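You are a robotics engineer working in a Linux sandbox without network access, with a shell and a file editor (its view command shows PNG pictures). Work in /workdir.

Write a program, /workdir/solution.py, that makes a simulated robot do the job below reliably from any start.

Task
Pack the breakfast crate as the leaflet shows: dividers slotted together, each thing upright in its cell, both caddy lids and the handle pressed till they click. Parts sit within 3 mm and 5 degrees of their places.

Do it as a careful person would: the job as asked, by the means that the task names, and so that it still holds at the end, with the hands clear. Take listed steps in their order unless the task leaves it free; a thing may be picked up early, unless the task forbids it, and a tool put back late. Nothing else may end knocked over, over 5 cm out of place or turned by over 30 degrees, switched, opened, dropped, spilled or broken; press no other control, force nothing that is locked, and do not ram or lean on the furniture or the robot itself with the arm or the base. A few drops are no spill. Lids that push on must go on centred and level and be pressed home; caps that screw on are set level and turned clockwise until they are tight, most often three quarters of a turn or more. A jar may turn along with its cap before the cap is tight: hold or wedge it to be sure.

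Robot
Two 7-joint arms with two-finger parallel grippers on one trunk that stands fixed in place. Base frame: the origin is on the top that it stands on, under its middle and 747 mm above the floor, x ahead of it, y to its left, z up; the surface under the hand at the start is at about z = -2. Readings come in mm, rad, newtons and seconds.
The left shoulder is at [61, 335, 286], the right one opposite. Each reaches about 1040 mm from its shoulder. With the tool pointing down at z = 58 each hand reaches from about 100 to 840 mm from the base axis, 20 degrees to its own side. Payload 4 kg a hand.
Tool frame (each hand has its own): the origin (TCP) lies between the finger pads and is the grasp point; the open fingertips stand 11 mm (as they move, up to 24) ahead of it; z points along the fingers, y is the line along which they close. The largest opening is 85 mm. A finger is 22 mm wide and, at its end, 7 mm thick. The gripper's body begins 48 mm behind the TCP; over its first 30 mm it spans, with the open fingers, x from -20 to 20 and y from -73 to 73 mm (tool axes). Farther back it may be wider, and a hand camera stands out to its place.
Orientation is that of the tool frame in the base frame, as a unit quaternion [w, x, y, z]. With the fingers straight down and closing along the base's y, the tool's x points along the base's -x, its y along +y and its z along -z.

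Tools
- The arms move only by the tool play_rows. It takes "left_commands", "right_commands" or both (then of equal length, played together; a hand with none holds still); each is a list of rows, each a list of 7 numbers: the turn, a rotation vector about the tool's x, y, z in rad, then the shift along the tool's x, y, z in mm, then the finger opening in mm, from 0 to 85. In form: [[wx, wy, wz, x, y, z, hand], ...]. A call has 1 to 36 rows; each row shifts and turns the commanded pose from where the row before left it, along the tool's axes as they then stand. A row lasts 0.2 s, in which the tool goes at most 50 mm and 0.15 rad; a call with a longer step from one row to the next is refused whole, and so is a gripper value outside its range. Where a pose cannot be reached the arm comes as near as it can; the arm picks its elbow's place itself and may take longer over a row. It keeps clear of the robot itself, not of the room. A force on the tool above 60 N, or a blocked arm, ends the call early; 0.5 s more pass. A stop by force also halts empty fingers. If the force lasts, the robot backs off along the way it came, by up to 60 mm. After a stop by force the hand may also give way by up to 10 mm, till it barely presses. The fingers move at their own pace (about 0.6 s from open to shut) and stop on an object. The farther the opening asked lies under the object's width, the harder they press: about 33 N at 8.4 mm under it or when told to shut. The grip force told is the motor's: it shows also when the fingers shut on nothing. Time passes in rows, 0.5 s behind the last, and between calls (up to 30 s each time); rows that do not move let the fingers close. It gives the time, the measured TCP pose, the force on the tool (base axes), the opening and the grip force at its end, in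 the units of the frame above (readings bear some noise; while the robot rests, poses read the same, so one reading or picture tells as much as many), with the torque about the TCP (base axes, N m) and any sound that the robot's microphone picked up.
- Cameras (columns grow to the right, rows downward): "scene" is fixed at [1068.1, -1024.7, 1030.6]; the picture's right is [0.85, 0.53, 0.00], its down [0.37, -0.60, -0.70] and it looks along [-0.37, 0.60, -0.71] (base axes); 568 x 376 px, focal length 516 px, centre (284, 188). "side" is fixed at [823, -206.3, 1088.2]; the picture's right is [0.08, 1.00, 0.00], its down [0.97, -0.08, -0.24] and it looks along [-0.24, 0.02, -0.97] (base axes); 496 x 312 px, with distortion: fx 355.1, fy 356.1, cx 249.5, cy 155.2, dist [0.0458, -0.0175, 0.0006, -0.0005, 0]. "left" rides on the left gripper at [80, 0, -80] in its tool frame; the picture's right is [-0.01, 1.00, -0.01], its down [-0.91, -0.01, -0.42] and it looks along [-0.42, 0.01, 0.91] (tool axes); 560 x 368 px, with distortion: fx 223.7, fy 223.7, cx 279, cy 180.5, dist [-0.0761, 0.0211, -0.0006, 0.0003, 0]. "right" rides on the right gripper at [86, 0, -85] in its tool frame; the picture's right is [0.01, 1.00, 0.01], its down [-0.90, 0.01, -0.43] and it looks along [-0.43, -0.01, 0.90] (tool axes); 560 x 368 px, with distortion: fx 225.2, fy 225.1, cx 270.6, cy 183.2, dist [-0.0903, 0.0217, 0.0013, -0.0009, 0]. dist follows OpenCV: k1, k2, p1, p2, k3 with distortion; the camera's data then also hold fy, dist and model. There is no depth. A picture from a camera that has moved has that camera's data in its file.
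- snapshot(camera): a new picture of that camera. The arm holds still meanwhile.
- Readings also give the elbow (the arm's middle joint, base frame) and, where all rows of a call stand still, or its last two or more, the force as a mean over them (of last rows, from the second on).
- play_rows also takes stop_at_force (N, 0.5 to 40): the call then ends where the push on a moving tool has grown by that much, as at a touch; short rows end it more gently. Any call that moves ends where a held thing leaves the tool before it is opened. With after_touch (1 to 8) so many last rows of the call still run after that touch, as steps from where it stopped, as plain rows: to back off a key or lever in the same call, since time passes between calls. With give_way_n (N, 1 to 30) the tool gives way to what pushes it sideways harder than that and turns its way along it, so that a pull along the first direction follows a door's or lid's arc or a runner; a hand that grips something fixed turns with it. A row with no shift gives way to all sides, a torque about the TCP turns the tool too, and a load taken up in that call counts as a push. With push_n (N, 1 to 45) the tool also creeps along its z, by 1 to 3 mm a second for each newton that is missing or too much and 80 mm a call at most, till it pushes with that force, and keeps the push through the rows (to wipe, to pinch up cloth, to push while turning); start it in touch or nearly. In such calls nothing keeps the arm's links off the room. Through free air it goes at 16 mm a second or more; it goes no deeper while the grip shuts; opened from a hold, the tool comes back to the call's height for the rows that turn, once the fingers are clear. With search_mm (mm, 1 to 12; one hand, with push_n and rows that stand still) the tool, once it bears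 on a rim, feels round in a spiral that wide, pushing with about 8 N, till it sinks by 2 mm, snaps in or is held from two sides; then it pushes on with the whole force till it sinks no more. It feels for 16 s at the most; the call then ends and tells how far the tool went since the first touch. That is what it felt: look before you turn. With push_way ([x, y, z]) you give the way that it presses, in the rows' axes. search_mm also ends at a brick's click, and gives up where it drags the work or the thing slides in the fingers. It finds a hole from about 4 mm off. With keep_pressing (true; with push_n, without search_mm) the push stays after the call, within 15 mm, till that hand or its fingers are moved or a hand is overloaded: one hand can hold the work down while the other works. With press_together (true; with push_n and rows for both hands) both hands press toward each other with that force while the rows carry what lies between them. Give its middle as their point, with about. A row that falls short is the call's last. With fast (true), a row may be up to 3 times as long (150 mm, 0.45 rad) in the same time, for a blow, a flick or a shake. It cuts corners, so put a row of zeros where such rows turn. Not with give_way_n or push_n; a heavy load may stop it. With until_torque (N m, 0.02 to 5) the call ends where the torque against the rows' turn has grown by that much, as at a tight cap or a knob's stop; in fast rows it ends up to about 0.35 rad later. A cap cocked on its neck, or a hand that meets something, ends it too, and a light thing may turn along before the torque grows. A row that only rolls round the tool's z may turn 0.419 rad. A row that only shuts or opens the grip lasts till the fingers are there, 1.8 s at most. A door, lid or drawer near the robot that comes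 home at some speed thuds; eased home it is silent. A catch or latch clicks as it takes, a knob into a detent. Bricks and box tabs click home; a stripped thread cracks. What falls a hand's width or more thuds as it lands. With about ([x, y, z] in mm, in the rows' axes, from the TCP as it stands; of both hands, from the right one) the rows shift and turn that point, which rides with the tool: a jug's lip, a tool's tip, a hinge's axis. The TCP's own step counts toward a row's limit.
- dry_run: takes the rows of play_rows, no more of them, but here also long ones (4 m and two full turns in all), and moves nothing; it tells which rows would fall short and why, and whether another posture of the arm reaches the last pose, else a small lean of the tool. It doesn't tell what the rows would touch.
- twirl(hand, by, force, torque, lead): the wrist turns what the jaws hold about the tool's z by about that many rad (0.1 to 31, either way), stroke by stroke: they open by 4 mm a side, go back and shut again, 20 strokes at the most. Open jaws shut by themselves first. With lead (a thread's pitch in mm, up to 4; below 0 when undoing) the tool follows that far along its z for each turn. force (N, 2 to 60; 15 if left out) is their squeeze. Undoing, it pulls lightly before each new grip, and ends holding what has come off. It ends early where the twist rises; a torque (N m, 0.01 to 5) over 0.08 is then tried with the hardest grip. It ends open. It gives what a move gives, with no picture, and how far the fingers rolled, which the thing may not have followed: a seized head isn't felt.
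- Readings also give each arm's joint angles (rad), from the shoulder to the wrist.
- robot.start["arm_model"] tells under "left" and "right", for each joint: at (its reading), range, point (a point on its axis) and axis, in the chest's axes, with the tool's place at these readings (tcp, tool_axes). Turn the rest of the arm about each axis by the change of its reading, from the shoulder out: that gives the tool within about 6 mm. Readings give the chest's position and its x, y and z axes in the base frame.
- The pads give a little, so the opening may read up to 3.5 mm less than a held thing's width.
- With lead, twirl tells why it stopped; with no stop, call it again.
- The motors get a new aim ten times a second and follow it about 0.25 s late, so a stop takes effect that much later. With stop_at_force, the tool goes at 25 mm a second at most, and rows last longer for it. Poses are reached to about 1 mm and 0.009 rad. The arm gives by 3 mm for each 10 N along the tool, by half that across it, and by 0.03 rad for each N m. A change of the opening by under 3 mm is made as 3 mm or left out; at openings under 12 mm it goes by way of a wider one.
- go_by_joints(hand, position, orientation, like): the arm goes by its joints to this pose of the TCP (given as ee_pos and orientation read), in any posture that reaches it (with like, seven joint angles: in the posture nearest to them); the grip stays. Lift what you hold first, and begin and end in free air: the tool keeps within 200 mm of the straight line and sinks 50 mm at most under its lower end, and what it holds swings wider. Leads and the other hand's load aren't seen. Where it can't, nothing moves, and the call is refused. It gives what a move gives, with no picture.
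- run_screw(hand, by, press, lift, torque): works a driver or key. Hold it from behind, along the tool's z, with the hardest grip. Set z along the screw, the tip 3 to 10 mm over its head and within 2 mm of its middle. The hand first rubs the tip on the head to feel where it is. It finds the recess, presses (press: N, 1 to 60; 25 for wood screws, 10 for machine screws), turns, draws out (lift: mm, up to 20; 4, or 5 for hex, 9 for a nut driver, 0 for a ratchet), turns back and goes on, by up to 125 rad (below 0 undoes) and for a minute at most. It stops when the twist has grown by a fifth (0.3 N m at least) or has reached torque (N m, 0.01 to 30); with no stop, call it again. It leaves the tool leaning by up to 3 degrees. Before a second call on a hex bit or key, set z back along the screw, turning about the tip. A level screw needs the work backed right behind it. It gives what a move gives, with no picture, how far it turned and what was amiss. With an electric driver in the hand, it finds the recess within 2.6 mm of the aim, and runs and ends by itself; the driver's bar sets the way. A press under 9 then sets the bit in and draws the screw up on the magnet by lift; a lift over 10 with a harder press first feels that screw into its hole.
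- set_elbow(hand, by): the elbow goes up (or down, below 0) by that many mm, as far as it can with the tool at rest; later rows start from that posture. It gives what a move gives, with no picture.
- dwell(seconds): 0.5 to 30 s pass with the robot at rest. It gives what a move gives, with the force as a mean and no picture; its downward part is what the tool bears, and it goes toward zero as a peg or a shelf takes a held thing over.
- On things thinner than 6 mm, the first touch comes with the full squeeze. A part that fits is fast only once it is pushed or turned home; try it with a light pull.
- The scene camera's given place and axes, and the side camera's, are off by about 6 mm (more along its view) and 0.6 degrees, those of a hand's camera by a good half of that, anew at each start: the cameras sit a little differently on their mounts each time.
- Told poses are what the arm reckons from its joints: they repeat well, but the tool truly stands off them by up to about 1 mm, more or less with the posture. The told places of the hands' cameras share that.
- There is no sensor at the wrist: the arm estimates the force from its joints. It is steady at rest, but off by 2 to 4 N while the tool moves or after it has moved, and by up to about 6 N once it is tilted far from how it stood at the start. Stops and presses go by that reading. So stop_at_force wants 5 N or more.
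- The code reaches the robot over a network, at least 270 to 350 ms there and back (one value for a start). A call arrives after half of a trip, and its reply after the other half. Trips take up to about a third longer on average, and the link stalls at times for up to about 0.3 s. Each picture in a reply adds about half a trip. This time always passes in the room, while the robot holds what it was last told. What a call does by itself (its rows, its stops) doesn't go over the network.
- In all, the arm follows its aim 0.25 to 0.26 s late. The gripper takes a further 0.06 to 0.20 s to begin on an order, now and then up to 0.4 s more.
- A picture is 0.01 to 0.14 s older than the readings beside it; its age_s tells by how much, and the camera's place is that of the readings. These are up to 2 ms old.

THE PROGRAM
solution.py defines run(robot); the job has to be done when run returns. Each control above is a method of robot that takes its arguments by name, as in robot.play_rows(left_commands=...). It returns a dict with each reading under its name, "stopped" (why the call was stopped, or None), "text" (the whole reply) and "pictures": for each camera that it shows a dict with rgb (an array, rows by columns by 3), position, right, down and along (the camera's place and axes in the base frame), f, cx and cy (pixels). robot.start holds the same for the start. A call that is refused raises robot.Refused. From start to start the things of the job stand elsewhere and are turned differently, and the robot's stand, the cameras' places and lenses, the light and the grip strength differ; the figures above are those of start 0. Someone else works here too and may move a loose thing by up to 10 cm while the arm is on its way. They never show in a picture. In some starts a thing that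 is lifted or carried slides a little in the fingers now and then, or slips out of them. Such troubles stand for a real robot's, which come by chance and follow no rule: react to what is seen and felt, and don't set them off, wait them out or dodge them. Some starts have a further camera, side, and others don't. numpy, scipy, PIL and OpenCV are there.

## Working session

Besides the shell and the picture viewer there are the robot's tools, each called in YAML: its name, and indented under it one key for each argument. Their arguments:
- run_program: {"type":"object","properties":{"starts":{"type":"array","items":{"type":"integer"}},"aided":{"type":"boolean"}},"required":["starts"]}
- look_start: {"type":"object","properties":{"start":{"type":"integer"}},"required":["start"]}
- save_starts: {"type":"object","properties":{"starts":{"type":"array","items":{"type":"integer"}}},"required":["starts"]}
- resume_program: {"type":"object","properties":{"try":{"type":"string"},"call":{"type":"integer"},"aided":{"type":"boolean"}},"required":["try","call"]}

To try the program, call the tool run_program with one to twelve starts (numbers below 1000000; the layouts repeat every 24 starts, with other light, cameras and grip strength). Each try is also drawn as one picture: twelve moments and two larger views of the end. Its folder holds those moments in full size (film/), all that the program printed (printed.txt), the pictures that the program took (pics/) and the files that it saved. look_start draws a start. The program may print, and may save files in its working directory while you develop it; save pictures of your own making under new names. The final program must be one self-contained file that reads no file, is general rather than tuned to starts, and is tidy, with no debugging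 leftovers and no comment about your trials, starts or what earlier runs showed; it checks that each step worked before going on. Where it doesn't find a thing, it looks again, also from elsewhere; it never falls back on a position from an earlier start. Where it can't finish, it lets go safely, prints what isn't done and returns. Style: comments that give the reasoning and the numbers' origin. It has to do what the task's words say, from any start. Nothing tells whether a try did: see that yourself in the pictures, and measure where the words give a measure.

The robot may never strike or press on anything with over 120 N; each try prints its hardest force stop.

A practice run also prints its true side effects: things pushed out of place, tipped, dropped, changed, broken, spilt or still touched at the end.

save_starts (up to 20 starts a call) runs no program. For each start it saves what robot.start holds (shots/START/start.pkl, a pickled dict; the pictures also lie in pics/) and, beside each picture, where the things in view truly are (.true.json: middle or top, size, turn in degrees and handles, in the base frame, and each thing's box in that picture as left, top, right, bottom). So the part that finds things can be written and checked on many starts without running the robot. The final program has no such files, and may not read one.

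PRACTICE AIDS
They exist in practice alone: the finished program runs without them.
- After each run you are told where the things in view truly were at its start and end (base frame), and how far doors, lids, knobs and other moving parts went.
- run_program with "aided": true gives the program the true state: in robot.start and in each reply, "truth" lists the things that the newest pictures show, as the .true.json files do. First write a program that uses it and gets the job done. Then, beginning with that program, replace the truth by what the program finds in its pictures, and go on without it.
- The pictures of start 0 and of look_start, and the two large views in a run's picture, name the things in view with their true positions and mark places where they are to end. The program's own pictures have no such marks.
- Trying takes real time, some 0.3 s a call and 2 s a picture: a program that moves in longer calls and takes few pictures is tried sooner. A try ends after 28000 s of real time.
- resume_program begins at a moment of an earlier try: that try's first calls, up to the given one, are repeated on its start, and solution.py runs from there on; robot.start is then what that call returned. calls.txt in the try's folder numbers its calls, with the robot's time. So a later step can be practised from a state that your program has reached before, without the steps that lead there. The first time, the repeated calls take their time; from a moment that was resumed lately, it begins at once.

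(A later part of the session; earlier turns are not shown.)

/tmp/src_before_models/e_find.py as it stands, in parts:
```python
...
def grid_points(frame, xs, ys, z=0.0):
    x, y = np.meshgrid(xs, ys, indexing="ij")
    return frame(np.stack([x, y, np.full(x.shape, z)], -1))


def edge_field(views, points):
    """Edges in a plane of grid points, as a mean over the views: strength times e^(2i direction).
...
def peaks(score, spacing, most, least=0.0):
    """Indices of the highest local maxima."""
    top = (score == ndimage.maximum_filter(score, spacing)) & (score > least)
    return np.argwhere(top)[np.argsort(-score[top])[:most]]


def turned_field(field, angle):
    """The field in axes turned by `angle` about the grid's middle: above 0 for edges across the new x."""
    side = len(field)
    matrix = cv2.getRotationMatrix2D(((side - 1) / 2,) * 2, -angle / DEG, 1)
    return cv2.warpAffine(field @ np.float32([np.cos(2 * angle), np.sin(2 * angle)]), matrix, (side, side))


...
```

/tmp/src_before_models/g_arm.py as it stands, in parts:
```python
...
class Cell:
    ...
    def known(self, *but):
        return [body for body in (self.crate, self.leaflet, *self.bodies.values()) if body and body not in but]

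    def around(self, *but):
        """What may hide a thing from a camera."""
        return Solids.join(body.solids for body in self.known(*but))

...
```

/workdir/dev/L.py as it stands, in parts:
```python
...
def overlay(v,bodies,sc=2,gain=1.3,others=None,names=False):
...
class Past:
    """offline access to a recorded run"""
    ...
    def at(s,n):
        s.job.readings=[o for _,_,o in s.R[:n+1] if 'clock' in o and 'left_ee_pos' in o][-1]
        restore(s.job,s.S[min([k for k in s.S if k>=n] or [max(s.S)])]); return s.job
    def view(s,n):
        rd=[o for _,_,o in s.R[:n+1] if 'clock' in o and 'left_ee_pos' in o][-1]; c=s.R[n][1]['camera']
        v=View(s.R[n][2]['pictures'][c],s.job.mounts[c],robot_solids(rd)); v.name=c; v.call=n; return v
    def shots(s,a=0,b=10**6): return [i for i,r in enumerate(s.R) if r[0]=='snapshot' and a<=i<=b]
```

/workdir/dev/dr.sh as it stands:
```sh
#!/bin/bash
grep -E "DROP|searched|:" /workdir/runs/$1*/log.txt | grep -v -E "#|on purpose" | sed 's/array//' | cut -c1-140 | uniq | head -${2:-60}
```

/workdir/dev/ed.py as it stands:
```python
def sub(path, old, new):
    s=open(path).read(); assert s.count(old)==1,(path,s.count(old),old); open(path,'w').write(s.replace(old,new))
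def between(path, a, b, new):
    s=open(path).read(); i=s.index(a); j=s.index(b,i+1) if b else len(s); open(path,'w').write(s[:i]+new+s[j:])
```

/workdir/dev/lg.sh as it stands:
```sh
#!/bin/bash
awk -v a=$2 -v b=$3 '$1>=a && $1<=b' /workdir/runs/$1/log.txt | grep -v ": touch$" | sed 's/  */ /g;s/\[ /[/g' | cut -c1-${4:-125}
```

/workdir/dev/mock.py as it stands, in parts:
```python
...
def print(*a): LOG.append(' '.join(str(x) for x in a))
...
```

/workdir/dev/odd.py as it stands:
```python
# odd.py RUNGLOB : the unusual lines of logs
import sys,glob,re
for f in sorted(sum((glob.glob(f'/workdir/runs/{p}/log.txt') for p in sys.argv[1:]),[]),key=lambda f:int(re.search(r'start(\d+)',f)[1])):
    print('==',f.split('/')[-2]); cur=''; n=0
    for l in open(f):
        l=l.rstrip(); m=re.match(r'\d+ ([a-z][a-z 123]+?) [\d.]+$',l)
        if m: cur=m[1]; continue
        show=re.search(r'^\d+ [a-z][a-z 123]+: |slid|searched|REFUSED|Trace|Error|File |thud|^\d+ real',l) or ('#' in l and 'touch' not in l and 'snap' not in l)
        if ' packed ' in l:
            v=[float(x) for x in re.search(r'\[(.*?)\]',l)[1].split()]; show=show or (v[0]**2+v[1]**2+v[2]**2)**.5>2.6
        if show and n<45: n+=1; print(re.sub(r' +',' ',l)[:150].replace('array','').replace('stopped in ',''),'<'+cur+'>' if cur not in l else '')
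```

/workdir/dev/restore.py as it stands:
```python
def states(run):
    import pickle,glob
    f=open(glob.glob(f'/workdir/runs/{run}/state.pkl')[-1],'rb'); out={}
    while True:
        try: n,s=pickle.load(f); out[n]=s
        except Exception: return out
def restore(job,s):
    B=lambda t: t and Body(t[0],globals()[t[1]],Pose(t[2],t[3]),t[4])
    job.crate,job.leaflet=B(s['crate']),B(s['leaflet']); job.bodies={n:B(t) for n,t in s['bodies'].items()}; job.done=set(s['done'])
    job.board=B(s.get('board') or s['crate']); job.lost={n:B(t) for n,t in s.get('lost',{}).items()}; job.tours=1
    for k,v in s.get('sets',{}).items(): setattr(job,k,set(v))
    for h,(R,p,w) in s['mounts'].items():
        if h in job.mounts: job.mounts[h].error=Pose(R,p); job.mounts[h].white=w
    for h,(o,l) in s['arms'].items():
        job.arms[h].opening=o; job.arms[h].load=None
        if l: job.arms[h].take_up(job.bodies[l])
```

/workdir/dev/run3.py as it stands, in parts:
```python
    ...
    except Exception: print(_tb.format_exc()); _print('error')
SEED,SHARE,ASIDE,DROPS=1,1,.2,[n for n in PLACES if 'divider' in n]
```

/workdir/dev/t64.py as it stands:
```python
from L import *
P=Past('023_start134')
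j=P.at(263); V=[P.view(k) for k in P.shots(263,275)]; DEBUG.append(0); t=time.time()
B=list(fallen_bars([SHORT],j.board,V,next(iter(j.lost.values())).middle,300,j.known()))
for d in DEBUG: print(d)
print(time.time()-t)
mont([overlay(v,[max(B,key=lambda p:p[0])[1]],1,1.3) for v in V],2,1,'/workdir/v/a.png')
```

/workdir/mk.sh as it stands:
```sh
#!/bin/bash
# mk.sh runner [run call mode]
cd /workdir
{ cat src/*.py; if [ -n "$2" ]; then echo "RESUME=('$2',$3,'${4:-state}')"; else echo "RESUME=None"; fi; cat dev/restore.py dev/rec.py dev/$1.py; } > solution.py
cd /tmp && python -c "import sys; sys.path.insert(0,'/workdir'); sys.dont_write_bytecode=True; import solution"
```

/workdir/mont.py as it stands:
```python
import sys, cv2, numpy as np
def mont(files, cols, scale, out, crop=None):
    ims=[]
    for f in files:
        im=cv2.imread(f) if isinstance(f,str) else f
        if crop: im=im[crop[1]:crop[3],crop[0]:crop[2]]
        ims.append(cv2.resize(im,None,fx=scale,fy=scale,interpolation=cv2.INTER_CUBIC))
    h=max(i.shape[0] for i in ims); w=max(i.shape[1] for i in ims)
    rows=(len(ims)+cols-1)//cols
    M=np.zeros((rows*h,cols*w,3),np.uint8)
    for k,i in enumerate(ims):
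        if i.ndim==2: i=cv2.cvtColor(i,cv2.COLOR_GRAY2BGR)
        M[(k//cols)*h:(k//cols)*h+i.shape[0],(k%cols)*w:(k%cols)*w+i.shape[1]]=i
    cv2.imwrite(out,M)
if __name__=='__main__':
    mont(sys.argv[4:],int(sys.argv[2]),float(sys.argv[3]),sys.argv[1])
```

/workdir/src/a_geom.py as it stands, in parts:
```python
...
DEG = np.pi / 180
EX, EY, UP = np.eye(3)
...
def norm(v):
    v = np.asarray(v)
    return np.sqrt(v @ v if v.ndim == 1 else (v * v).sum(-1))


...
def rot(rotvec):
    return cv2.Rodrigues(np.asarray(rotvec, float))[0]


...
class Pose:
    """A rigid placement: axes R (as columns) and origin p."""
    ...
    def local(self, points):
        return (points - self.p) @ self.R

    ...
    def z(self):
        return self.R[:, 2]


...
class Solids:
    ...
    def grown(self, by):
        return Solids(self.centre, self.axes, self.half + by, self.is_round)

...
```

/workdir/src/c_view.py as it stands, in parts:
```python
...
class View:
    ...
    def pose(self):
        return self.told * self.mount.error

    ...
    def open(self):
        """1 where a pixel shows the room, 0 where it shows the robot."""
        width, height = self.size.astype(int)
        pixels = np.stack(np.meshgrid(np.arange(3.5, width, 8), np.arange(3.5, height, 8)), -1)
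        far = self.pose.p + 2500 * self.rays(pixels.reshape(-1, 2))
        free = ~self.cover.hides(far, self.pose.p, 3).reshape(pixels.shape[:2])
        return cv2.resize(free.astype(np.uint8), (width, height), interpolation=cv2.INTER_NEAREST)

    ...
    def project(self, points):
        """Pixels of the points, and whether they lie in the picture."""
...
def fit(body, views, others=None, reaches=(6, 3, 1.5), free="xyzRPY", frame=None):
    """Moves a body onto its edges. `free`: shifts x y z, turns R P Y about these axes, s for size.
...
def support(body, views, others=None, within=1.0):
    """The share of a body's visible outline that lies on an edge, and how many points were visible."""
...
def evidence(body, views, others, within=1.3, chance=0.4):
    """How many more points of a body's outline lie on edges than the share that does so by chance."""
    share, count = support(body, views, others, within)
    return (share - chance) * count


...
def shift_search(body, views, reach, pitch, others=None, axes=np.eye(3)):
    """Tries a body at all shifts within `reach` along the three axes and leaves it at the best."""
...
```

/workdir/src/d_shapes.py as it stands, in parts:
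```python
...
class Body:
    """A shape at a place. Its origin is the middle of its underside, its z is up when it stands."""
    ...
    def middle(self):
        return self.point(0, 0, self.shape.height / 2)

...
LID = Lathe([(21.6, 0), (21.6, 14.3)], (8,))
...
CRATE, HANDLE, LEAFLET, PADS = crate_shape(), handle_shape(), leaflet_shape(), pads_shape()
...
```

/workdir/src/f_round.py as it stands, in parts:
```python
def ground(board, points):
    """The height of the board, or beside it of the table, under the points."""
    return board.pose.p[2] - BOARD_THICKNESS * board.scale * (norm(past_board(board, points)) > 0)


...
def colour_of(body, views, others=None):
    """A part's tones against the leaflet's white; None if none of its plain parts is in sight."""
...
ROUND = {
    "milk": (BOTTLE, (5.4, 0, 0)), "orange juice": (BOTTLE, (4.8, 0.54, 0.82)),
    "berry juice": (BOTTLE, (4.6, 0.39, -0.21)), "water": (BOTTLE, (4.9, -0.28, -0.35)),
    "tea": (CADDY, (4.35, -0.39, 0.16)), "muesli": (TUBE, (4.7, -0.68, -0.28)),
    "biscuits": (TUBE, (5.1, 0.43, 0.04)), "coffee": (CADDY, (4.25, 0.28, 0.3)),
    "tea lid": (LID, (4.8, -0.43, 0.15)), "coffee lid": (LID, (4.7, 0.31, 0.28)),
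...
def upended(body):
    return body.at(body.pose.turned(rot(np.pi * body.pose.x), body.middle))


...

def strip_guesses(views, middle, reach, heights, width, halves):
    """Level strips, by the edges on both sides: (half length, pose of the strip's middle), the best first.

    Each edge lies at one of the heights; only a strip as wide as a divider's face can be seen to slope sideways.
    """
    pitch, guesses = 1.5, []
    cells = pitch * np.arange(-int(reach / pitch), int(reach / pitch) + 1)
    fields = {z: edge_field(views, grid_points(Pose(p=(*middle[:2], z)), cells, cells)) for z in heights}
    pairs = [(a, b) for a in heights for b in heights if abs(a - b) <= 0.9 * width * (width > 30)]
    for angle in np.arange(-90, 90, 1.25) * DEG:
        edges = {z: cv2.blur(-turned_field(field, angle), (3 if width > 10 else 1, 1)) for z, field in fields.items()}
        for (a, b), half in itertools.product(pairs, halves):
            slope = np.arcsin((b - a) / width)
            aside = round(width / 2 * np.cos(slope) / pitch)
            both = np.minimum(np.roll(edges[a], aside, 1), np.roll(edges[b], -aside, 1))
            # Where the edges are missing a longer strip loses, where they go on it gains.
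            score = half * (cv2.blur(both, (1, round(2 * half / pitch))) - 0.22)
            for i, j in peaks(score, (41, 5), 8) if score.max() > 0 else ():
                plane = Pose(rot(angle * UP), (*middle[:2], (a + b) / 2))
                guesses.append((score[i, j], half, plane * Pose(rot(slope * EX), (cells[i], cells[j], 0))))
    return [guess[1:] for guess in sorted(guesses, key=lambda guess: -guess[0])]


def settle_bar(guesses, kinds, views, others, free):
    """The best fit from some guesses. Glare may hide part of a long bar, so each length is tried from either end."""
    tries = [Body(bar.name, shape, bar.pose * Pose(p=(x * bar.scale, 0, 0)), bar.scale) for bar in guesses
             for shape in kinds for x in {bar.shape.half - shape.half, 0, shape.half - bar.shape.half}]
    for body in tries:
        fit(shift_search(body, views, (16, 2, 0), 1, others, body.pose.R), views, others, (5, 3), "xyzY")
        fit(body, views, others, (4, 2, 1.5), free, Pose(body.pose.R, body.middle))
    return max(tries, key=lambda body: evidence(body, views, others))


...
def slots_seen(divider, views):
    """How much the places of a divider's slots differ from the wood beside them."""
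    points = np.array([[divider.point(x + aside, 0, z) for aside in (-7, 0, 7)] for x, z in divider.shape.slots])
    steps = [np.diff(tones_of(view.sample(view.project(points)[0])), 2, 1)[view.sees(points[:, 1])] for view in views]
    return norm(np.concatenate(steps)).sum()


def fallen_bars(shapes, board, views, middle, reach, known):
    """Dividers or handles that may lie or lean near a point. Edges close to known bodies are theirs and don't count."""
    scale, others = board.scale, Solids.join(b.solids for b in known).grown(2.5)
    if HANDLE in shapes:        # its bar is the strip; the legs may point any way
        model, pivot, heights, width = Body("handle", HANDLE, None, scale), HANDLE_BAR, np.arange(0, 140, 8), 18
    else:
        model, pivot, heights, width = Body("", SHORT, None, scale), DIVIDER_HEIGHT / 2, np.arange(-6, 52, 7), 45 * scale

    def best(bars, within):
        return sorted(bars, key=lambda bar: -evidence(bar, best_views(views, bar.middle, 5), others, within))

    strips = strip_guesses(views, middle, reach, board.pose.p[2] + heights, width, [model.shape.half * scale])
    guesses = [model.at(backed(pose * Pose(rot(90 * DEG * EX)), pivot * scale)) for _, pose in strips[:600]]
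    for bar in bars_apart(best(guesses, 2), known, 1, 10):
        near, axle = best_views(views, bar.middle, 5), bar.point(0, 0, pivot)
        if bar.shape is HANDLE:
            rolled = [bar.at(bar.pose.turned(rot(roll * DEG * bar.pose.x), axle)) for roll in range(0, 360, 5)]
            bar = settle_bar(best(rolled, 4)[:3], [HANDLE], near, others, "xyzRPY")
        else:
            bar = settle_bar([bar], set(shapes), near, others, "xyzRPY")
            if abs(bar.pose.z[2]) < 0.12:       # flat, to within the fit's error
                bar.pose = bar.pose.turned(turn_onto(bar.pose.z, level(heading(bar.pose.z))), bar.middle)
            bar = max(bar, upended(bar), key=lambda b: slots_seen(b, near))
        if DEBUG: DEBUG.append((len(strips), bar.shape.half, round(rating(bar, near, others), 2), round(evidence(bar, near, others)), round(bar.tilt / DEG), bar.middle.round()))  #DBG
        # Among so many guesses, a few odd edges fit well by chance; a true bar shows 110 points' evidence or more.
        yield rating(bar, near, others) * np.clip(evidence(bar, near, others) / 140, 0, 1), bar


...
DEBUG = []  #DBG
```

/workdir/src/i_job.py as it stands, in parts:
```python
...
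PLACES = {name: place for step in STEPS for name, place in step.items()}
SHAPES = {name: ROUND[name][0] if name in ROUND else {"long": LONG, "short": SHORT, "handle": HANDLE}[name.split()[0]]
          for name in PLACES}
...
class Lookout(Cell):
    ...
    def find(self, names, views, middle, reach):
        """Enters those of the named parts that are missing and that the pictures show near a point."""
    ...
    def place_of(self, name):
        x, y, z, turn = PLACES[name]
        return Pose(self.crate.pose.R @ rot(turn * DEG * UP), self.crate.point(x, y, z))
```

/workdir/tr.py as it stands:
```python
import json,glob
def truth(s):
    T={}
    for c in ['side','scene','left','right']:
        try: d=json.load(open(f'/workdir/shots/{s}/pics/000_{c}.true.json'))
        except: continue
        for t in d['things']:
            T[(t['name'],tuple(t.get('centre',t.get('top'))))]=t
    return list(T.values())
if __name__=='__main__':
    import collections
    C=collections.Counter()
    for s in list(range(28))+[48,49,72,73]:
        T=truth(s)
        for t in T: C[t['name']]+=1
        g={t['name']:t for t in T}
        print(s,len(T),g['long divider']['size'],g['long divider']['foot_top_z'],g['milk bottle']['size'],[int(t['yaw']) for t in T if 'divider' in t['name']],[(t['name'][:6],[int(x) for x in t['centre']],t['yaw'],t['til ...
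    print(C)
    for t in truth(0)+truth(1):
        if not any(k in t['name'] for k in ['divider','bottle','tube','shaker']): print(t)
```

View /workdir/v/a.png

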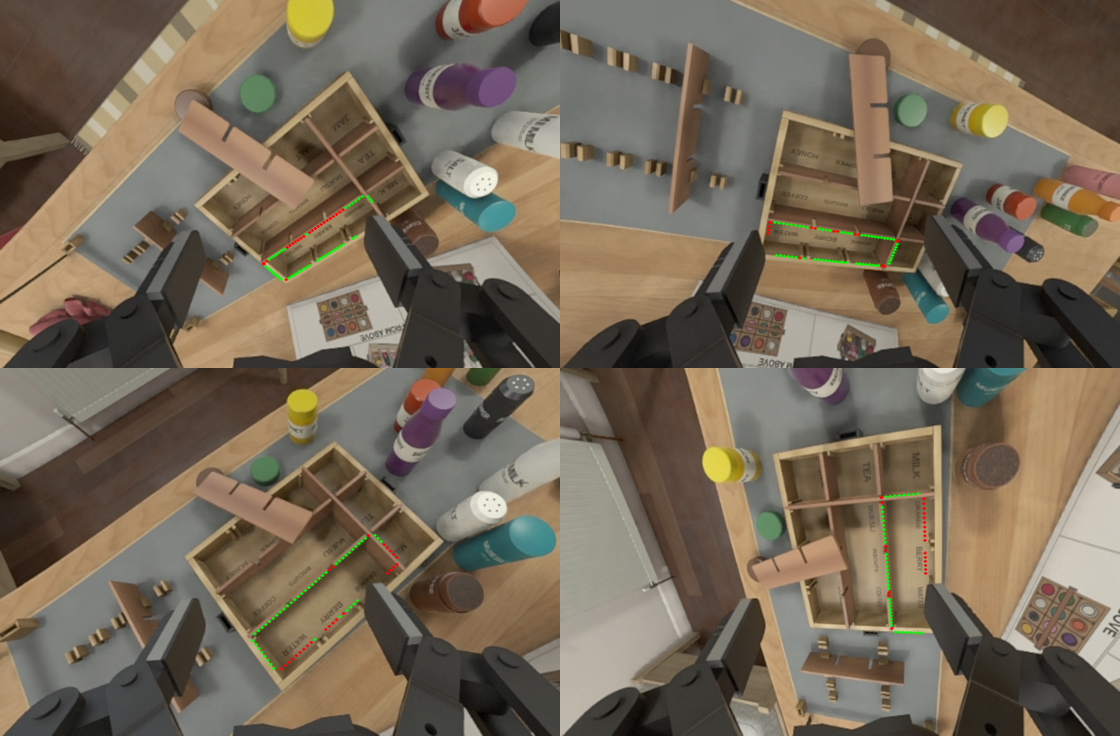

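```bash
cd /workdir && PYTHONPATH=dev python - <<'E'
from ed import *
between('src/f_round.py','def strip_guesses(','def settle_bar(','''def strip_guesses(views, middle, reach, heights, width, halves):
    """Strips, by the edges on both sides: (half length, pose of the strip's middle), the best first.

    In each third of its length either edge lies at one of the heights. So a strip may climb along its length, and one
    as wide as a divider's face may slope sideways.
    """
    pitch, layers, step, guesses = 1.5, range(len(heights)), heights[1] - heights[0], []
    cells = pitch * np.arange(-int(reach / pitch), int(reach / pitch) + 1)
    fields = [edge_field(views, grid_points(Pose(p=(*middle[:2], z)), cells, cells)) for z in heights]
    slopes = {(a, b): np.arcsin((b - a) * step / width) for a in layers for b in layers
              if abs((b - a) * step) <= 0.9 * width * (width > 30)}
    lies = [(a, b, k) for a, b in slopes for k in (range(-3, 4) if abs(a - b) < 2 else [0])
            if (a - k, b - k) in slopes and (a + k, b + k) in slopes]
    for angle, half in itertools.product(np.arange(-90, 90, 1.25) * DEG, halves):
        edges = [cv2.blur(-turned_field(field, angle), (3 if width > 10 else 1, 1)) for field in fields]
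        third, votes = round(2 * half / 3 / pitch), {}
        for (a, b), slope in slopes.items():
            aside = round(width / 2 * np.cos(slope) / pitch)
            # Where the edges are missing a longer strip loses, where they go on it gains.
            votes[a, b] = cv2.blur(np.minimum(np.roll(edges[a], aside, 1), np.roll(edges[b], -aside, 1)), (1, third)) - 0.22
        scores = np.array([votes[a - k, b - k][:-2 * third] + votes[a, b][third:-third] + votes[a + k, b + k][2 * third:]
                           for a, b, k in lies])
        for i, j in peaks(scores.max(0), (41, 5), 16):
            a, b, k = lies[scores[:, i, j].argmax()]
            plane = Pose(rot(angle * UP), (*middle[:2], (heights[a] + heights[b]) / 2))
            lean = rot(-np.arctan(k * step / (third * pitch)) * EY) @ rot(slopes[a, b] * EX)
            guesses.append((half * scores[:, i, j].max(), half, plane * Pose(lean, (cells[i + third], cells[j], 0))))
    return [guess[1:] for guess in sorted(guesses, key=lambda guess: -guess[0])]


''')
sub('src/f_round.py','np.arange(-6, 52, 7)','np.arange(-6, 66, 7)')
E
cd dev; OMP_NUM_THREADS=1 python t64.py; cat > t65.py <<'E'
# replays all recorded searches for bars and compares
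from L import *
import re
for f in sorted(p for g in sys.argv[1:] for p in glob.glob(f'../runs/{g}/log.txt')):
    P=None; seen=set()
    for l in open(f):
        m=re.match(r'(\d+) +searched (\w+ divider \d|handle) \[(.*?)\] -> (.*)',l)
        if m and os.path.exists(f.replace('log.txt','rec.pkl')) and m[1] not in seen:
            seen.add(m[1]); P=P or Past(f.split('/')[2]); n=int(m[1]); S=P.shots(0,n)[-4:]; after=dict(P.at(n).bodies); j=P.at(S[-2]); V=[P.view(k) for k in S]
            if not j.lost: continue
            miss=[k for k in PLACES if k not in ROUND and k not in j.bodies]; t=time.time()
            j.find(miss,V,next(iter(j.lost.values())).middle,300)
            print(f.split('/')[2],n,round(time.time()-t),*[(k,k in after,k in j.bodies and (round(j.bodies[k].tilt/DEG),k in after and round(float(norm(j.bodies[k].top-after[k].top)),1))) for k in miss],flush=True)
E
(OMP_NUM_THREADS=1 timeout 500 python t65.py '016*' > /tmp/a.txt 2>&1 &  OMP_NUM_THREADS=1 timeout 500 python t65.py '01[789]*' '02*' > /tmp/b.txt 2>&1; wait); cat /tmp/a.txt /tmp/b.txt
```

```text
0
(577, 88, np.float64(0.55), 59, 90, array([608.,  75.,  44.]))
(577, 88, np.float64(0.56), 44, 76, array([690., 252.,   4.]))
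(577, 88, np.float64(0.59), 52, 102, array([683., 270.,   9.]))
(577, 88, np.float64(0.22), 16, 35, array([381., 270.,  15.]))
(577, 88, np.float64(0.45), 9, 90, array([445.,  56.,  37.]))
(577, 88, np.float64(0.41), 28, 40, array([407., 245.,  42.]))
(577, 88, np.float64(0.15), 15, 129, array([313.,  84.,  14.]))
(577, 88, np.float64(0.65), 27, 90, array([ 726., -158.,   65.]))
(577, 88, np.float64(0.6), 54, 104, array([686., 283.,   4.]))
(577, 88, np.float64(0.22), 48, 39, array([650., 251.,  23.]))
22.97729802131653
016_start104 124 1 ('long divider 2', True, (0, 0.0))
016_start104 222 1 ('short divider 3', True, (0, 0.0))
016_start104 246 24 ('short divider 3', True, (52, 0.1))
016_start104 290 15 ('handle', True, (90, 0.6))
016_start104 314 15 ('handle', True, (92, 1.3))
016_start106 114 25 ('long divider 1', True, (83, 230.6))
016_start106 129 1 ('long divider 2', True, (1, 0.0))
016_start106 234 24 ('short divider 1', True, (90, 0.1))
016_start106 314 24 ('short divider 1', True, (90, 0.6))
016_start106 379 16 ('handle', True, (90, 0.6))
016_start109 86 26 ('long divider 1', True, (90, 0.9))
016_start109 120 16 ('handle', False, False)
016_start109 217 41 ('short divider 1', True, False) ('handle', False, False)
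016_start109 433 14 ('handle', False, False)
016_start96 131 25 ('long divider 2', True, (90, 0.6))
016_start96 223 1 ('short divider 3', True, (0, 0.0))
016_start96 291 22 ('short divider 2', True, (90, 1.9))
016_start96 328 22 ('short divider 2', True, (90, 2.8))
016_start97 96 15 ('handle', False, False)
016_start97 146 38 ('long divider 1', True, (63, 0.0)) ('handle', False, False)
016_start97 221 37 ('short divider 1', False, (90, False)) ('handle', False, False)
016_start97 353 35 ('short divider 1', False, (90, False)) ('handle', False, False)
016_start99 132 14 ('handle', False, False)
016_start99 156 37 ('long divider 2', True, (112, 0.0)) ('handle', False, False)
017_start113 120 1 ('handle', True, (2, 0.4))
017_start114 148 1 ('short divider 3', True, (0, 0.0))
017_start114 648 1 ('handle', True, (0, 0.7))
017_start116 668 1 ('handle', True, (0, 0.6))
017_start117 670 1 ('handle', True, (0, 0.4))
018_start122 105 1 ('long divider 2', True, (0, 0.0))
018_start122 126 1 ('long divider 2', True, (0, 0.0))
019_start128 134 1 ('long divider 2', True, (0, 0.0))
019_start132 85 1 ('handle', True, (0, 0.0))
019_start132 106 1 ('handle', True, (0, 0.0))
022_start134 89 25 ('long divider 1', True, False)
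022_start134 310 25 ('long divider 2', True, False)
022_start134 455 24 ('short divider 1', False, (90, False))
022_start134 491 24 ('short divider 1', True, (90, 0.0)) ('short divider 2', True, (104, 0.1))
022_start134 707 25 ('short divider 3', False, (90, False))
023_start134 89 1 ('long divider 1', True, (0, 0.0))
023_start134 169 25 ('long divider 2', True, False)
023_start134 222 25 ('short divider 1', True, False)
023_start134 275 25 ('short divider 2', False, False)
023_start134 304 24 ('short divider 2', False, (82, False)) ('short divider 3', True, False)
```

```bash
cd /workdir && PYTHONPATH=dev python - <<'E'
from ed import *
sub('src/f_round.py',"            if abs(bar.pose.z[2]) < 0.12:       # flat, to within the fit's error","            if abs(bar.pose.z[2]) < 0.12 and bar.middle[2] < ground(board, bar.middle) + 5:     # flat, but for the fit's error")
E
cd dev; cat > t64.py <<'E'
from L import *
ims=[]
for a in sys.argv[1:]:
    r,n=a.split('@'); n=int(n); P=Past(r); S=P.shots(0,n)[-4:]; after=dict(P.at(n).bodies); j=P.at(S[-2]); V=[P.view(k) for k in S]
    miss=[k for k in PLACES if 'divider' in k and k not in j.bodies]; DEBUG[:]=[0]
    B=list(fallen_bars([SHAPES[k] for k in miss],j.board,V,next(iter(j.lost.values())).middle,300,j.known()))
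    print(a,[(after[k].middle.round(),round(evidence(after[k],V,j.around().grown(2.5)))) for k in miss if k in after])
    for k,d in enumerate(DEBUG[1:]):
        if d[3]>55: print('  ',k,*d)
    ims+=[overlay(v,[max(B,key=lambda p:p[0])[1]],1,1.3) for v in V[:2]]
mont(ims,2,1,'/workdir/v/a.png')
E
OMP_NUM_THREADS=1 python t64.py 023_start134@275 016_start106@114 016_start109@217
```

```text
023_start134@275 []
   0 577 88 0.84 155 83 [608.  75.  44.]
016_start106@114 [(array([442., 442.,  31.]), 185)]
   0 764 118 0.72 123 85 [644. 423.   7.]
   1 764 118 0.73 130 83 [647. 427.   2.]
   3 764 118 0.72 66 85 [680. 158.   7.]
   4 764 118 0.72 119 86 [644. 418.   8.]
   9 764 118 0.71 124 85 [642. 439.   7.]
016_start109@217 [(array([512., 252.,  19.]), 129)]
   0 619 88 0.62 87 90 [691. 249.  -1.]
   3 619 88 0.54 59 82 [697. 336.  -0.]
   4 619 88 0.62 64 83 [677. 102.  -6.]
   6 619 88 0.56 66 90 [686. 237.   4.]
```

View /workdir/v/a.png

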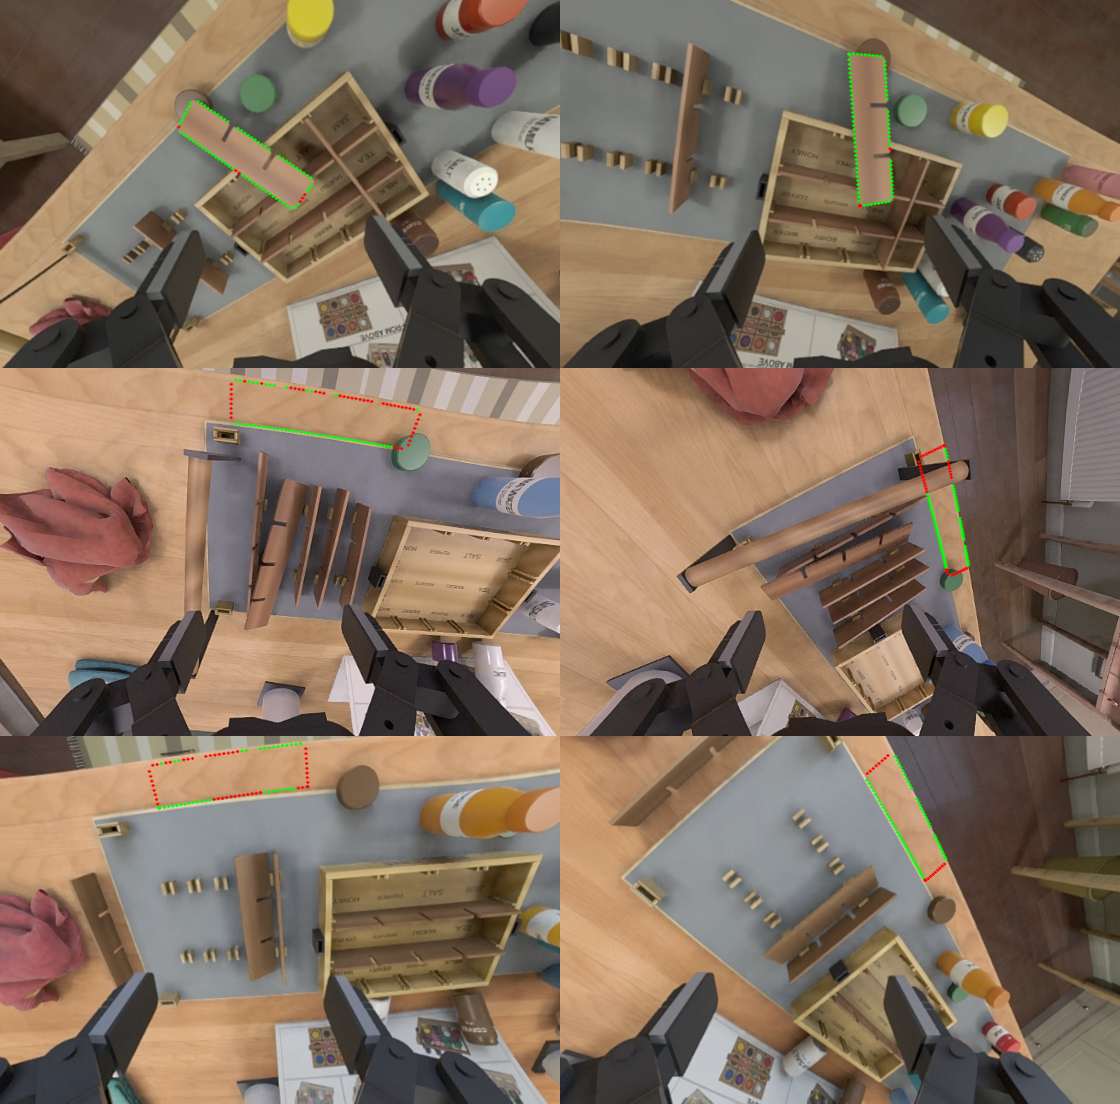

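```bash
cd /workdir && PYTHONPATH=dev python - <<'E'
from ed import *
between('src/f_round.py','        scores = np.array([votes[a - k','    return [guess[1:]','''        for a, b, k in lies:
            score = votes[a - k, b - k][:-2 * third] + votes[a, b][third:-third] + votes[a + k, b + k][2 * third:]
            for i, j in peaks(score, (41, 5), 8) if score.max() > 0 else ():
                plane = Pose(rot(angle * UP), (*middle[:2], (heights[a] + heights[b]) / 2))
                lean = rot(-np.arctan(k * step / (third * pitch)) * EY) @ rot(slopes[a, b] * EX)
                guesses.append((half * score[i, j], half, plane * Pose(lean, (cells[i + third], cells[j], 0))))
''')
sub('src/f_round.py',"    return norm(np.concatenate(steps)).sum()\n","    return norm(np.concatenate(steps)).sum() / (sum(map(len, steps)) + 1)\n")
sub('src/f_round.py',"bar.middle.round()))  #DBG","bar.middle.round(), bar.shape is HANDLE or (round(float(slots_seen(bar, near)), 2), round(float(slots_seen(upended(bar), near)), 2))))  #DBG")
sub('src/f_round.py',"strips[:600]","strips[:1500]")
E
cd dev; (OMP_NUM_THREADS=1 python t64.py 023_start134@275 016_start106@114 016_start109@217 016_start104@246 016_start106@234 016_start106@314 022_start134@455 > /tmp/a.txt 2>&1 & OMP_NUM_THREADS=1 python t64.py 016_start109@86 016_start96@131 016_start96@291 016_start97@146 016_start97@221 016_start99@156 022_start134@707 > /tmp/b.txt 2>&1; wait); cat /tmp/a.txt /tmp/b.txt
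```

```text
023_start134@275 []
   0 6531 88 0.84 155 83 [608.  75.  44.] (1.05, 0.01)
   1 6531 88 0.84 156 83 [608.  75.  44.] (1.05, 0.01)
   6 6531 88 0.62 61 90 [455.  54.  55.] (0.15, 0.08)
016_start106@114 [(array([442., 442.,  31.]), 185)]
   0 40905 118 0.72 130 91 [644. 448.   5.] (0.04, 0.04)
   1 40905 118 0.73 130 83 [647. 427.   2.] (0.07, 0.05)
   2 40905 118 0.87 186 54 [442. 442.  31.] (1.65, 0.04)
   3 40905 118 0.7 122 85 [642. 435.   7.] (0.05, 0.04)
   5 40905 118 0.84 177 53 [442. 442.  31.] (1.72, 0.04)
016_start109@217 [(array([512., 252.,  19.]), 129)]
   0 15270 88 0.82 118 62 [512. 251.  21.] (0.69, 0.02)
   1 15270 88 0.62 89 90 [695. 265.  -5.] (0.04, 0.02)
   2 15270 88 0.63 91 91 [691. 271.   3.] (0.06, 0.02)
   3 15270 88 0.81 117 62 [512. 251.  21.] (0.69, 0.02)
   5 15270 88 0.56 65 96 [683. 235.   6.] (0.03, 0.02)
   6 15270 88 0.74 59 126 [531. 461.  19.] (0.13, 0.12)
016_start104@246 [(array([549., 245.,  13.]), 167)]
   0 4014 88 0.84 167 52 [549. 245.  14.] (1.1, 0.02)
   1 4014 88 0.82 159 50 [549. 244.  12.] (1.04, 0.02)
   2 4014 88 0.84 167 52 [549. 245.  13.] (1.1, 0.02)
   5 4014 88 0.48 62 74 [711. 307.   5.] (0.04, 0.02)
   7 4014 88 0.66 89 149 [433.  59.  21.] (0.13, 0.08)
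016_start106@234 [(array([472., 414.,  20.]), 174)]
   0 19880 88 0.91 174 90 [472. 414.  20.] (1.8, 0.02)
   1 19880 88 0.91 174 90 [472. 414.  20.] (1.81, 0.02)
   2 19880 88 0.91 172 88 [472. 413.  20.] (1.79, 0.02)
   3 19880 88 0.67 99 89 [648. 420.   5.] (0.05, 0.02)
   4 19880 88 0.65 93 92 [645. 420.  11.] (0.05, 0.02)
   5 19880 88 0.7 105 102 [649. 414.   2.] (0.03, 0.03)
   6 19880 88 0.73 72 99 [678. 195.   3.] (0.04, 0.03)
   7 19880 88 0.55 60 87 [635. 442.  19.] (0.04, 0.04)
016_start106@314 [(array([470., 404.,  21.]), 170)]
   0 4264 88 0.88 169 88 [470. 404.  20.] (1.3, 0.02)
   1 4264 88 0.89 170 88 [470. 404.  21.] (1.3, 0.02)
   2 4264 88 0.68 95 98 [645. 415.   8.] (0.04, 0.04)
   3 4264 88 0.66 95 98 [640. 453.   8.] (0.04, 0.03)
   4 4264 88 0.65 91 92 [645. 421.  11.] (0.06, 0.02)
   6 4264 88 0.68 99 89 [648. 419.   5.] (0.05, 0.03)
   7 4264 88 0.73 69 100 [677. 199.   3.] (0.03, 0.02)
   8 4264 88 0.89 169 88 [470. 404.  20.] (1.29, 0.02)
022_start134@455 []
   0 16443 88 0.71 95 90 [643.  75.  17.] (1.78, 0.01)
   1 16443 88 0.72 100 90 [643.  75.  17.] (1.87, 0.01)
   4 16443 88 0.7 96 93 [643.  76.  17.] (2.2, 0.01)
   5 16443 88 0.72 98 91 [643.  75.  16.] (1.77, 0.01)
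016_start109@86 [(array([526., 322.,  19.]), 164)]
   0 24701 118 0.89 164 92 [526. 322.  19.] (1.46, 0.02)
   1 24701 118 0.72 131 89 [687. 236.   3.] (0.04, 0.03)
   2 24701 118 0.71 130 89 [687. 237.   3.] (0.04, 0.03)
   3 24701 118 0.89 164 92 [526. 322.  19.] (1.46, 0.02)
   4 24701 118 0.67 116 84 [683. 235.   6.] (0.04, 0.03)
   6 24701 118 0.65 108 86 [683. 238.   9.] (0.04, 0.03)
   7 24701 118 0.88 162 93 [526. 322.  19.] (1.44, 0.02)
016_start96@131 [(array([576., 161.,  23.]), 193)]
   0 28663 118 0.83 193 92 [576. 161.  23.] (1.58, 0.02)
   1 28663 118 0.83 190 90 [576. 161.  22.] (1.58, 0.02)
   4 28663 118 0.83 190 93 [576. 161.  23.] (1.57, 0.02)
   6 28663 118 0.45 56 110 [737. 121.   7.] (0.05, 0.03)
   7 28663 118 0.51 77 97 [737. 118.  10.] (0.04, 0.03)
016_start96@291 [(array([648., -73.,  10.]), 164)]
   0 4748 88 0.87 153 90 [648. -73.  10.] (1.14, 0.02)
   1 4748 88 0.9 163 90 [647. -73.   8.] (1.07, 0.02)
   2 4748 88 0.72 110 79 [648. -73.  14.] (1.18, 0.02)
   3 4748 88 0.87 153 90 [648. -73.  10.] (1.15, 0.02)
   4 4748 88 0.71 110 79 [648. -73.  14.] (1.18, 0.02)
   6 4748 88 0.49 56 41 [642. -74.  26.] (0.76, 0.13)
016_start97@146 [(array([514., 295.,  16.]), 199)]
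   0 30569 118 0.85 199 63 [514. 295.  16.] (0.95, 0.03)
   1 30569 118 0.85 198 63 [514. 295.  16.] (0.95, 0.03)
   2 30569 118 0.15 61 89 [529. 189.  55.] (0.15, 0.08)
   4 30569 118 0.56 107 76 [703. 239.  -1.] (0.03, 0.03)
   5 30569 118 0.57 104 102 [701. 239.   2.] (0.03, 0.03)
   6 30569 118 0.85 199 63 [514. 295.  16.] (0.95, 0.03)
   7 30569 118 0.57 102 91 [699. 237.   7.] (0.04, 0.03)
   8 30569 118 0.56 107 76 [703. 239.  -1.] (0.03, 0.03)
016_start97@221 []
   0 7573 88 0.76 125 90 [516. 424.  -7.] (0.38, 0.03)
   2 7573 88 0.7 105 90 [516. 425.  -5.] (0.4, 0.02)
016_start99@156 [(array([483., 474.,  17.]), 223)]
   0 24632 118 0.88 222 112 [483. 474.  17.] (1.24, 0.02)
   1 24632 118 0.62 123 91 [659. 353.   3.] (0.03, 0.03)
   2 24632 118 0.88 223 112 [483. 474.  17.] (1.24, 0.02)
   3 24632 118 0.5 79 90 [667. 357. -13.] (0.04, 0.03)
   4 24632 118 0.59 113 87 [656. 352.   8.] (0.04, 0.03)
   5 24632 118 0.88 222 112 [483. 474.  17.] (1.24, 0.02)
   7 24632 118 0.6 114 87 [656. 352.   8.] (0.04, 0.03)
   8 24632 118 0.59 111 87 [655. 356.   8.] (0.04, 0.04)
022_start134@707 []
   0 16172 88 0.84 154 94 [471. 107.  61.] (0.69, 0.01)
```

```bash
cd /workdir && PYTHONPATH=dev python - <<'E'
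from ed import *
sub('src/f_round.py','''key=lambda b: slots_seen(b, near))
''','''key=lambda b: slots_seen(b, near))
            if slots_seen(bar, near) < 0.25:        # true slots give 0.4 to 2, plain wood up to 0.15
                continue
''')
sub('src/f_round.py',"a true bar shows 110 points' evidence","a true bar shows 100 points' evidence")
sub('src/f_round.py',"evidence(bar, near, others) / 140","evidence(bar, near, others) / 130")
sub('dev/run3.py',"SEED,SHARE,ASIDE,DROPS=1,1,.2,[n for n in PLACES if 'divider' in n]","SEED,SHARE,ASIDE,DROPS=1,1,0,['tea lid','coffee lid','handle']")
E
grep -n "^[0-9]* tea lid " runs/019_start13[0-4]/log.txt
```

```text
runs/019_start130/log.txt:168:549 tea lid 894.4
runs/019_start131/log.txt:143:403 tea lid 649.2
runs/019_start132/log.txt:193:562 tea lid 938.5
runs/019_start132/log.txt:197:562 tea lid 938.5
runs/019_start133/log.txt:167:483 tea lid 795.2
runs/019_start133/log.txt:195:552 tea lid 903.3
runs/019_start134/log.txt:155:447 tea lid 718.4
```

```bash
cd /workdir && ./mk.sh run3 019_start134 447 state
```

```text
(no output)
```

resume_program:
  try: "runs/019_start134"
  call: 447

```text
start 134: the program ran to its end; ended at 1035 s after 189 calls; force stops 0; side effects: none; picture: runs/024_start134/film.png
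truly, at the start (base frame, mm): long divider middle [520.0, 310.0, 26.0], turned 7.0 degrees; long divider middle [508.0, 358.0, 26.0], turned 7.0 degrees; short divider middle [525.0, 223.0, 26.0], turned 7.0 degrees; short divider middle [521.0, 256.0, 26.0], turned 7.0 degrees; short divider middle [523.0, 280.0, 26.0], turned 9.0 degrees; milk bottle middle [454.0, -235.0, 60.0], turned -61.0 degrees; orange juice bottle middle [663.0, -304.0, 60.0], turned 167.0 degrees; berry juice bottle middle [562.0, -148.0, 60.0], turned -90.0 degrees; water bottle middle [371.0, -354.0, 17.0], turned 99.0 degrees; tea caddy middle [633.0, -383.0, 34.0], turned 65.0 degrees; muesli tube middle [403.0, -147.0, 41.0], turned -173.0 degrees; biscuit tube middle [717.0, -374.0, 41.0], turned -38.0 degrees; coffee caddy middle [391.0, -64.0, 34.0], turned 105.0 degrees; jam jar middle [611.0, -203.0, 36.0], turned -137.0 degrees; salt shaker middle [446.0, -147.0, 40.0], turned 118.0 degrees; pepper shaker middle [550.0, -291.0, 40.0], turned -79.0 degrees
truly, at the end (base frame, mm): long divider middle [492.0, 32.0, 32.0], turned -83.0 degrees; long divider middle [550.0, 40.0, 32.0], turned -83.0 degrees; short divider middle [529.0, -23.0, 32.0], turned 7.0 degrees; short divider middle [514.0, 95.0, 32.0], turned 8.0 degrees; short divider middle [521.0, 36.0, 32.0], turned 7.0 degrees; milk bottle middle [474.0, -58.0, 66.0], turned -103.0 degrees; orange juice bottle middle [466.0, -1.0, 66.0], turned 134.0 degrees; berry juice bottle middle [458.0, 58.0, 66.0], turned -132.0 degrees; water bottle middle [450.0, 116.0, 66.0], turned 76.0 degrees; tea caddy middle [531.0, -52.0, 48.0], turned 24.0 degrees; muesli tube middle [525.0, 7.0, 55.0], turned 144.0 degrees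; biscuit tube middle [518.0, 65.0, 55.0], turned -120.0 degrees; coffee caddy middle [509.0, 123.0, 48.0], turned 21.0 degrees; jam jar middle [590.0, -44.0, 42.0], turned 180.0 degrees; salt shaker middle [583.0, 15.0, 46.0], turned 65.0 degrees; pepper shaker middle [575.0, 73.0, 46.0], turned -101.0 degrees
undone tea lid
undone handle
```

```bash
cd /workdir && dev/dr.sh 024; grep "at place" runs/024*/log.txt; cd dev; python odd.py '019*' | cut -c1-170 | grep -v -E "no way|no free|set down" | head -70
```

```text
465 DROP tea lid above [ -1. -86.  96.]
483    searched tea lid [531. -49. 100.] -> False
483 tea lid: not in sight
496 DROP coffee lid above [-1. 89. 94.]
512    searched coffee lid [509. 124.  98.] -> (([509., 123.,  79.]), 4)
483    at place tea lid [-0.9 -0.8  0.2] [-1.  3.  0.] 0.26
512    at place coffee lid [-1.1 -0.6  1.4] [-3.  3.  0.] 0.62
== 019_start127
305 packed berry juice [-6.7 -6.9 0. ] 0.0 [[0.77, 57.0], [0.73, 61.0]] 0.71 
318 packed berry juice [-6.6 -4.5 0. ] 0.0 [[0.78, 62.0], [0.66, 60.0]] 0.68 
485 tea lid: it is hard to get at, and waits 
485 coffee lid: it is hard to get at, and waits 
754 real 1500.6385388374329 1424.4237835407257 <handle>
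== 019_start128
116 # row 5 (left hand): the held thing left the tool; the commanded pose is now the measured one <long divider 2>
116 long divider 2: it slipped out of the fingers 
134 searched long divider 2 [544. 354. 46.] -> (([544., 354., -1.]), 0) 
325 load [0. 0. 9.1] -1.6 [[0.61, 51.0], [0.81, 52.0]] slid 1.96 <water>
327 # row 10 (right hand): the held thing left the tool; the commanded pose is now the measured one <water>
327 water: it slipped out of the fingers 
341 searched water [470. 126. 30.] -> False 
400 water: it isn't in sight 
460 water: it isn't in sight 
795 real 1368.6870183944702 1273.5876462459564 <honey>
== 019_start129
114 long divider 1: the crate isn't where it was 
134 long divider 1: the crate isn't where it was 
154 long divider 1: the crate isn't where it was 
178 long divider 1: the crate isn't where it was 
198 long divider 1: the crate isn't where it was 
218 long divider 1: the crate isn't where it was 
254 real 682.9966595172882 583.754045009613 <long divider 2>
== 019_start130
473 # heard: thud / row 5 (right hand): the held thing left the tool; the commanded pose is now the measured one <biscuits>
473 biscuits: it slipped out of the fingers 
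488 searched biscuits [ 538. -197. 135.] -> (([ 539., -199., 5.]), 0) <coffee>
572 packed tea lid [-3.8 2.5 0. ] 0.0 [[0.83, 63.0], [0.75, 50.0]] 0.72 
794 real 1483.2145609855652 1403.8210566043854 <handle>
== 019_start131
667 real 1206.8529393672943 1146.2289571762085 <handle>
== 019_start132
68 # row 5 (left hand): the held thing left the tool; the commanded pose is now the measured one <long divider 1>
68 long divider 1: it slipped out of the fingers 
85 searched handle [798. 296. 55.] -> (([797., 298., 5.]), 0) <long divider 2>
93 # row 5 (left hand): the held thing left the tool; the commanded pose is now the measured one <long divider 2>
93 long divider 2: it slipped out of the fingers 
106 searched handle [798. 298. 48.] -> (([799., 297., 6.]), 0) <long divider 1>
355 tea: it is hard to get at, and waits 
366 # heard: thud / row 14 (right hand): the held thing left the tool; the commanded pose is now the measured one <muesli>
366 muesli: it slipped out of the fingers 
382 searched muesli [ 354. -198. 192.] -> (([357., -69., 25.]), 90) <biscuits>
452 # heard: thud / row 5 (right hand): the held thing left the tool; the commanded pose is now the measured one <tea>
452 tea: it slipped out of the fingers 
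468 searched tea [ 269. -334. 187.] -> (([ 260., -312., 16.]), 90) <muesli>
562 tea lid: it is hard to get at, and waits 
562 coffee lid: it is hard to get at, and waits 
781 load [ 1.2 0.3 -0.5] -0.5 [[0.7, 65.0], [0.93, 97.0]] slid 1.49 <handle>
816 real 1621.0772511959076 1525.7409086227417 <handle>
== 019_start133
114 load [ 0.6 0. -3.6] 0.0 [[0.76, 44.0], [0.82, 77.0]] slid 1.01 <long divider 2>
148 load [-0.9 -0. -0.3] -4.0 [[0.54, 40.0], [0.71, 61.0]] slid 1.05 <short divider 1>
252 # row 5 (left hand): the held thing left the tool; the commanded pose is now the measured one <orange juice>
252 orange juice: it slipped out of the fingers 
267 searched orange juice [606. 10. 53.] -> (([608., 10., 2.]), 0) <berry juice>
490 tea lid: the fingers met something on their way in 
507 searched tea lid [586. -75. 2.] -> (([ 594., -105., 3.]), 4) <coffee lid>
625 # heard: thud / row 17 (right hand): the held thing left the tool; the commanded pose is now the measured one <salt>
625 salt: it slipped out of the fingers 
641 searched salt [448. 309. 183.] -> (([426., 211., 23.]), 89) <pepper>
804 real 1576.2534942626953 1493.9485342502594 <handle>
== 019_start134
328 tea: the tea isn't where it was 
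344 searched tea [ 632. -384. -4.] -> (([ 705., -428., -4.]), 0) <muesli>
689 real 1259.8304779529572 1193.2629222869873 <handle>
```

```bash
cd /workdir/dev; ./lg.sh 019_start127 280 335 140; ./lg.sh 019_start133 483 491 140; cat > t66.py <<'E'
from L import *
P=Past('024_start134'); ims=[]
for a,b in ((467,483),(498,512)):
    j=P.at(a); V=[P.view(k) for k in P.shots(a,b)]
    for n in ('tea lid','coffee lid'):
        g=Body(n,LID,j.place_of(n),j.crate.scale); o=j.around()
        shift_search(g,V,(8,8,0),1,o); fit(g,V,o,(5,3,2,1.5),frame=Pose(g.pose.R,g.middle))
        print(a,n,j.place_of(n).local(g.pose.p),[np.round(support(g,[v],o,1.3),2) for v in V],colour_of(g,V,o))
        if n in j.lost:
          for v in V:
            im=overlay(v,[g],4,1.3,lambda b:o); c=(v.project(g.middle)[0]*4).astype(int); ims.append(im[c[1]-130:c[1]+130,c[0]-140:c[0]+140])
mont(ims,4,1,'/workdir/v/a.png')
E
OMP_NUM_THREADS=1 python t66.py
```

```text
283 anchor right [-0.2 0.1 0. ] [0.5 -0.9 0. ] [0.95 0.89]
283 load [-1.9 -0. 0.3] 0.0 [[0.65, 50.0], [0.82, 53.0]] 0.83
285 down [-0.4 -0.6 -0.8] [-2.5 -1.7 3.1]
292 anchor right [0.2 -0. 0. ] [0.6 -1. 0. ] [0.96 0.88]
292 packed berry juice [1. 0.7 0. ] 0.0 [[0.83, 64.0], [0.65, 56.0]] 0.7
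296 grip 30.1 29.2 [0.4 0.5 -0.4] [-2.2 -1. -1.5]
305 anchor right [-0. -0.1 0. ] [0.4 -1. 0. ] [0.92 0.88]
305 packed berry juice [-6.7 -6.9 0. ] 0.0 [[0.77, 57.0], [0.73, 61.0]] 0.71
309 grip 30.1 29.2 [0.9 -0.9 -0.4] [-1.4 -0.5 -0.4]
318 anchor right [0.1 0.1 0. ] [0.5 -1. 0. ] [0.94 0.88]
318 packed berry juice [-6.6 -4.5 0. ] 0.0 [[0.78, 62.0], [0.66, 60.0]] 0.68
322 grip 30.1 29.2 [0.4 -0. 0.2] [0. -1.3 -2.1]
331 anchor right [0. 0.1 0. ] [0.4 -1. 0. ] [0.95 0.89]
331 packed berry juice [-0.2 0.5 0. ] 0.0 [[0.86, 64.0], [0.65, 56.0]] 0.72
331 water 572.4
331 pick water right -0.1 room 40.0 47 [0. 0. 120.] [355. -198. 118.] [0. 0. -1.]
334 look [0.2 -0.1 0. ] [0.79 64. ] 0.73
483 anchor left [-0.2 0.3 0. ] [-0.3 0.4 0. ] [0.84 0.9 ]
483 packed coffee [0.9 -0.7 -0. ] 0.0 [[0.7, 63.0], [0.64, 42.0]] 0.61
483 tea lid 795.2
483 pick tea lid right -2.5 room 2.3 62 [0. 0. 25.] [587. -76. 27.] [-0.02 0.01 -1. ]
486 look [-0.2 0.5 0. ] [0.88 41. ] 0.78
490 tea lid: the fingers met something on their way in
490 coffee lid 808.8
467 tea lid [-0.9  -0.84  0.16] [array([ 0.54, 42.  ]), array([ 0.34, 42.  ]), array([ 0.7, 41. ]), array([ 0.58, 42.  ])] [ 4.62 -0.03  0.24]
467 coffee lid [ 2.23  1.21 -4.47] [array([ 0.39, 38.  ]), array([ 0.72, 27.  ]), array([ 0.3, 32. ]), array([0., 3.])] [4.65 0.16 0.12]
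498 tea lid [-3.61 -3.63  2.77] [array([ 0.38, 36.  ]), array([ 0.18, 12.  ]), array([ 0.23, 36.  ]), array([ 0.65, 23.  ])] [ 4.57 -0.04  0.19]
498 coffee lid [-1.03 -0.57  1.41] [array([ 0.68, 43.  ]), array([ 0.64, 42.  ]), array([ 0.58, 42.  ]), array([ 0.65, 42.  ])] [4.62 0.27 0.3 ]
```

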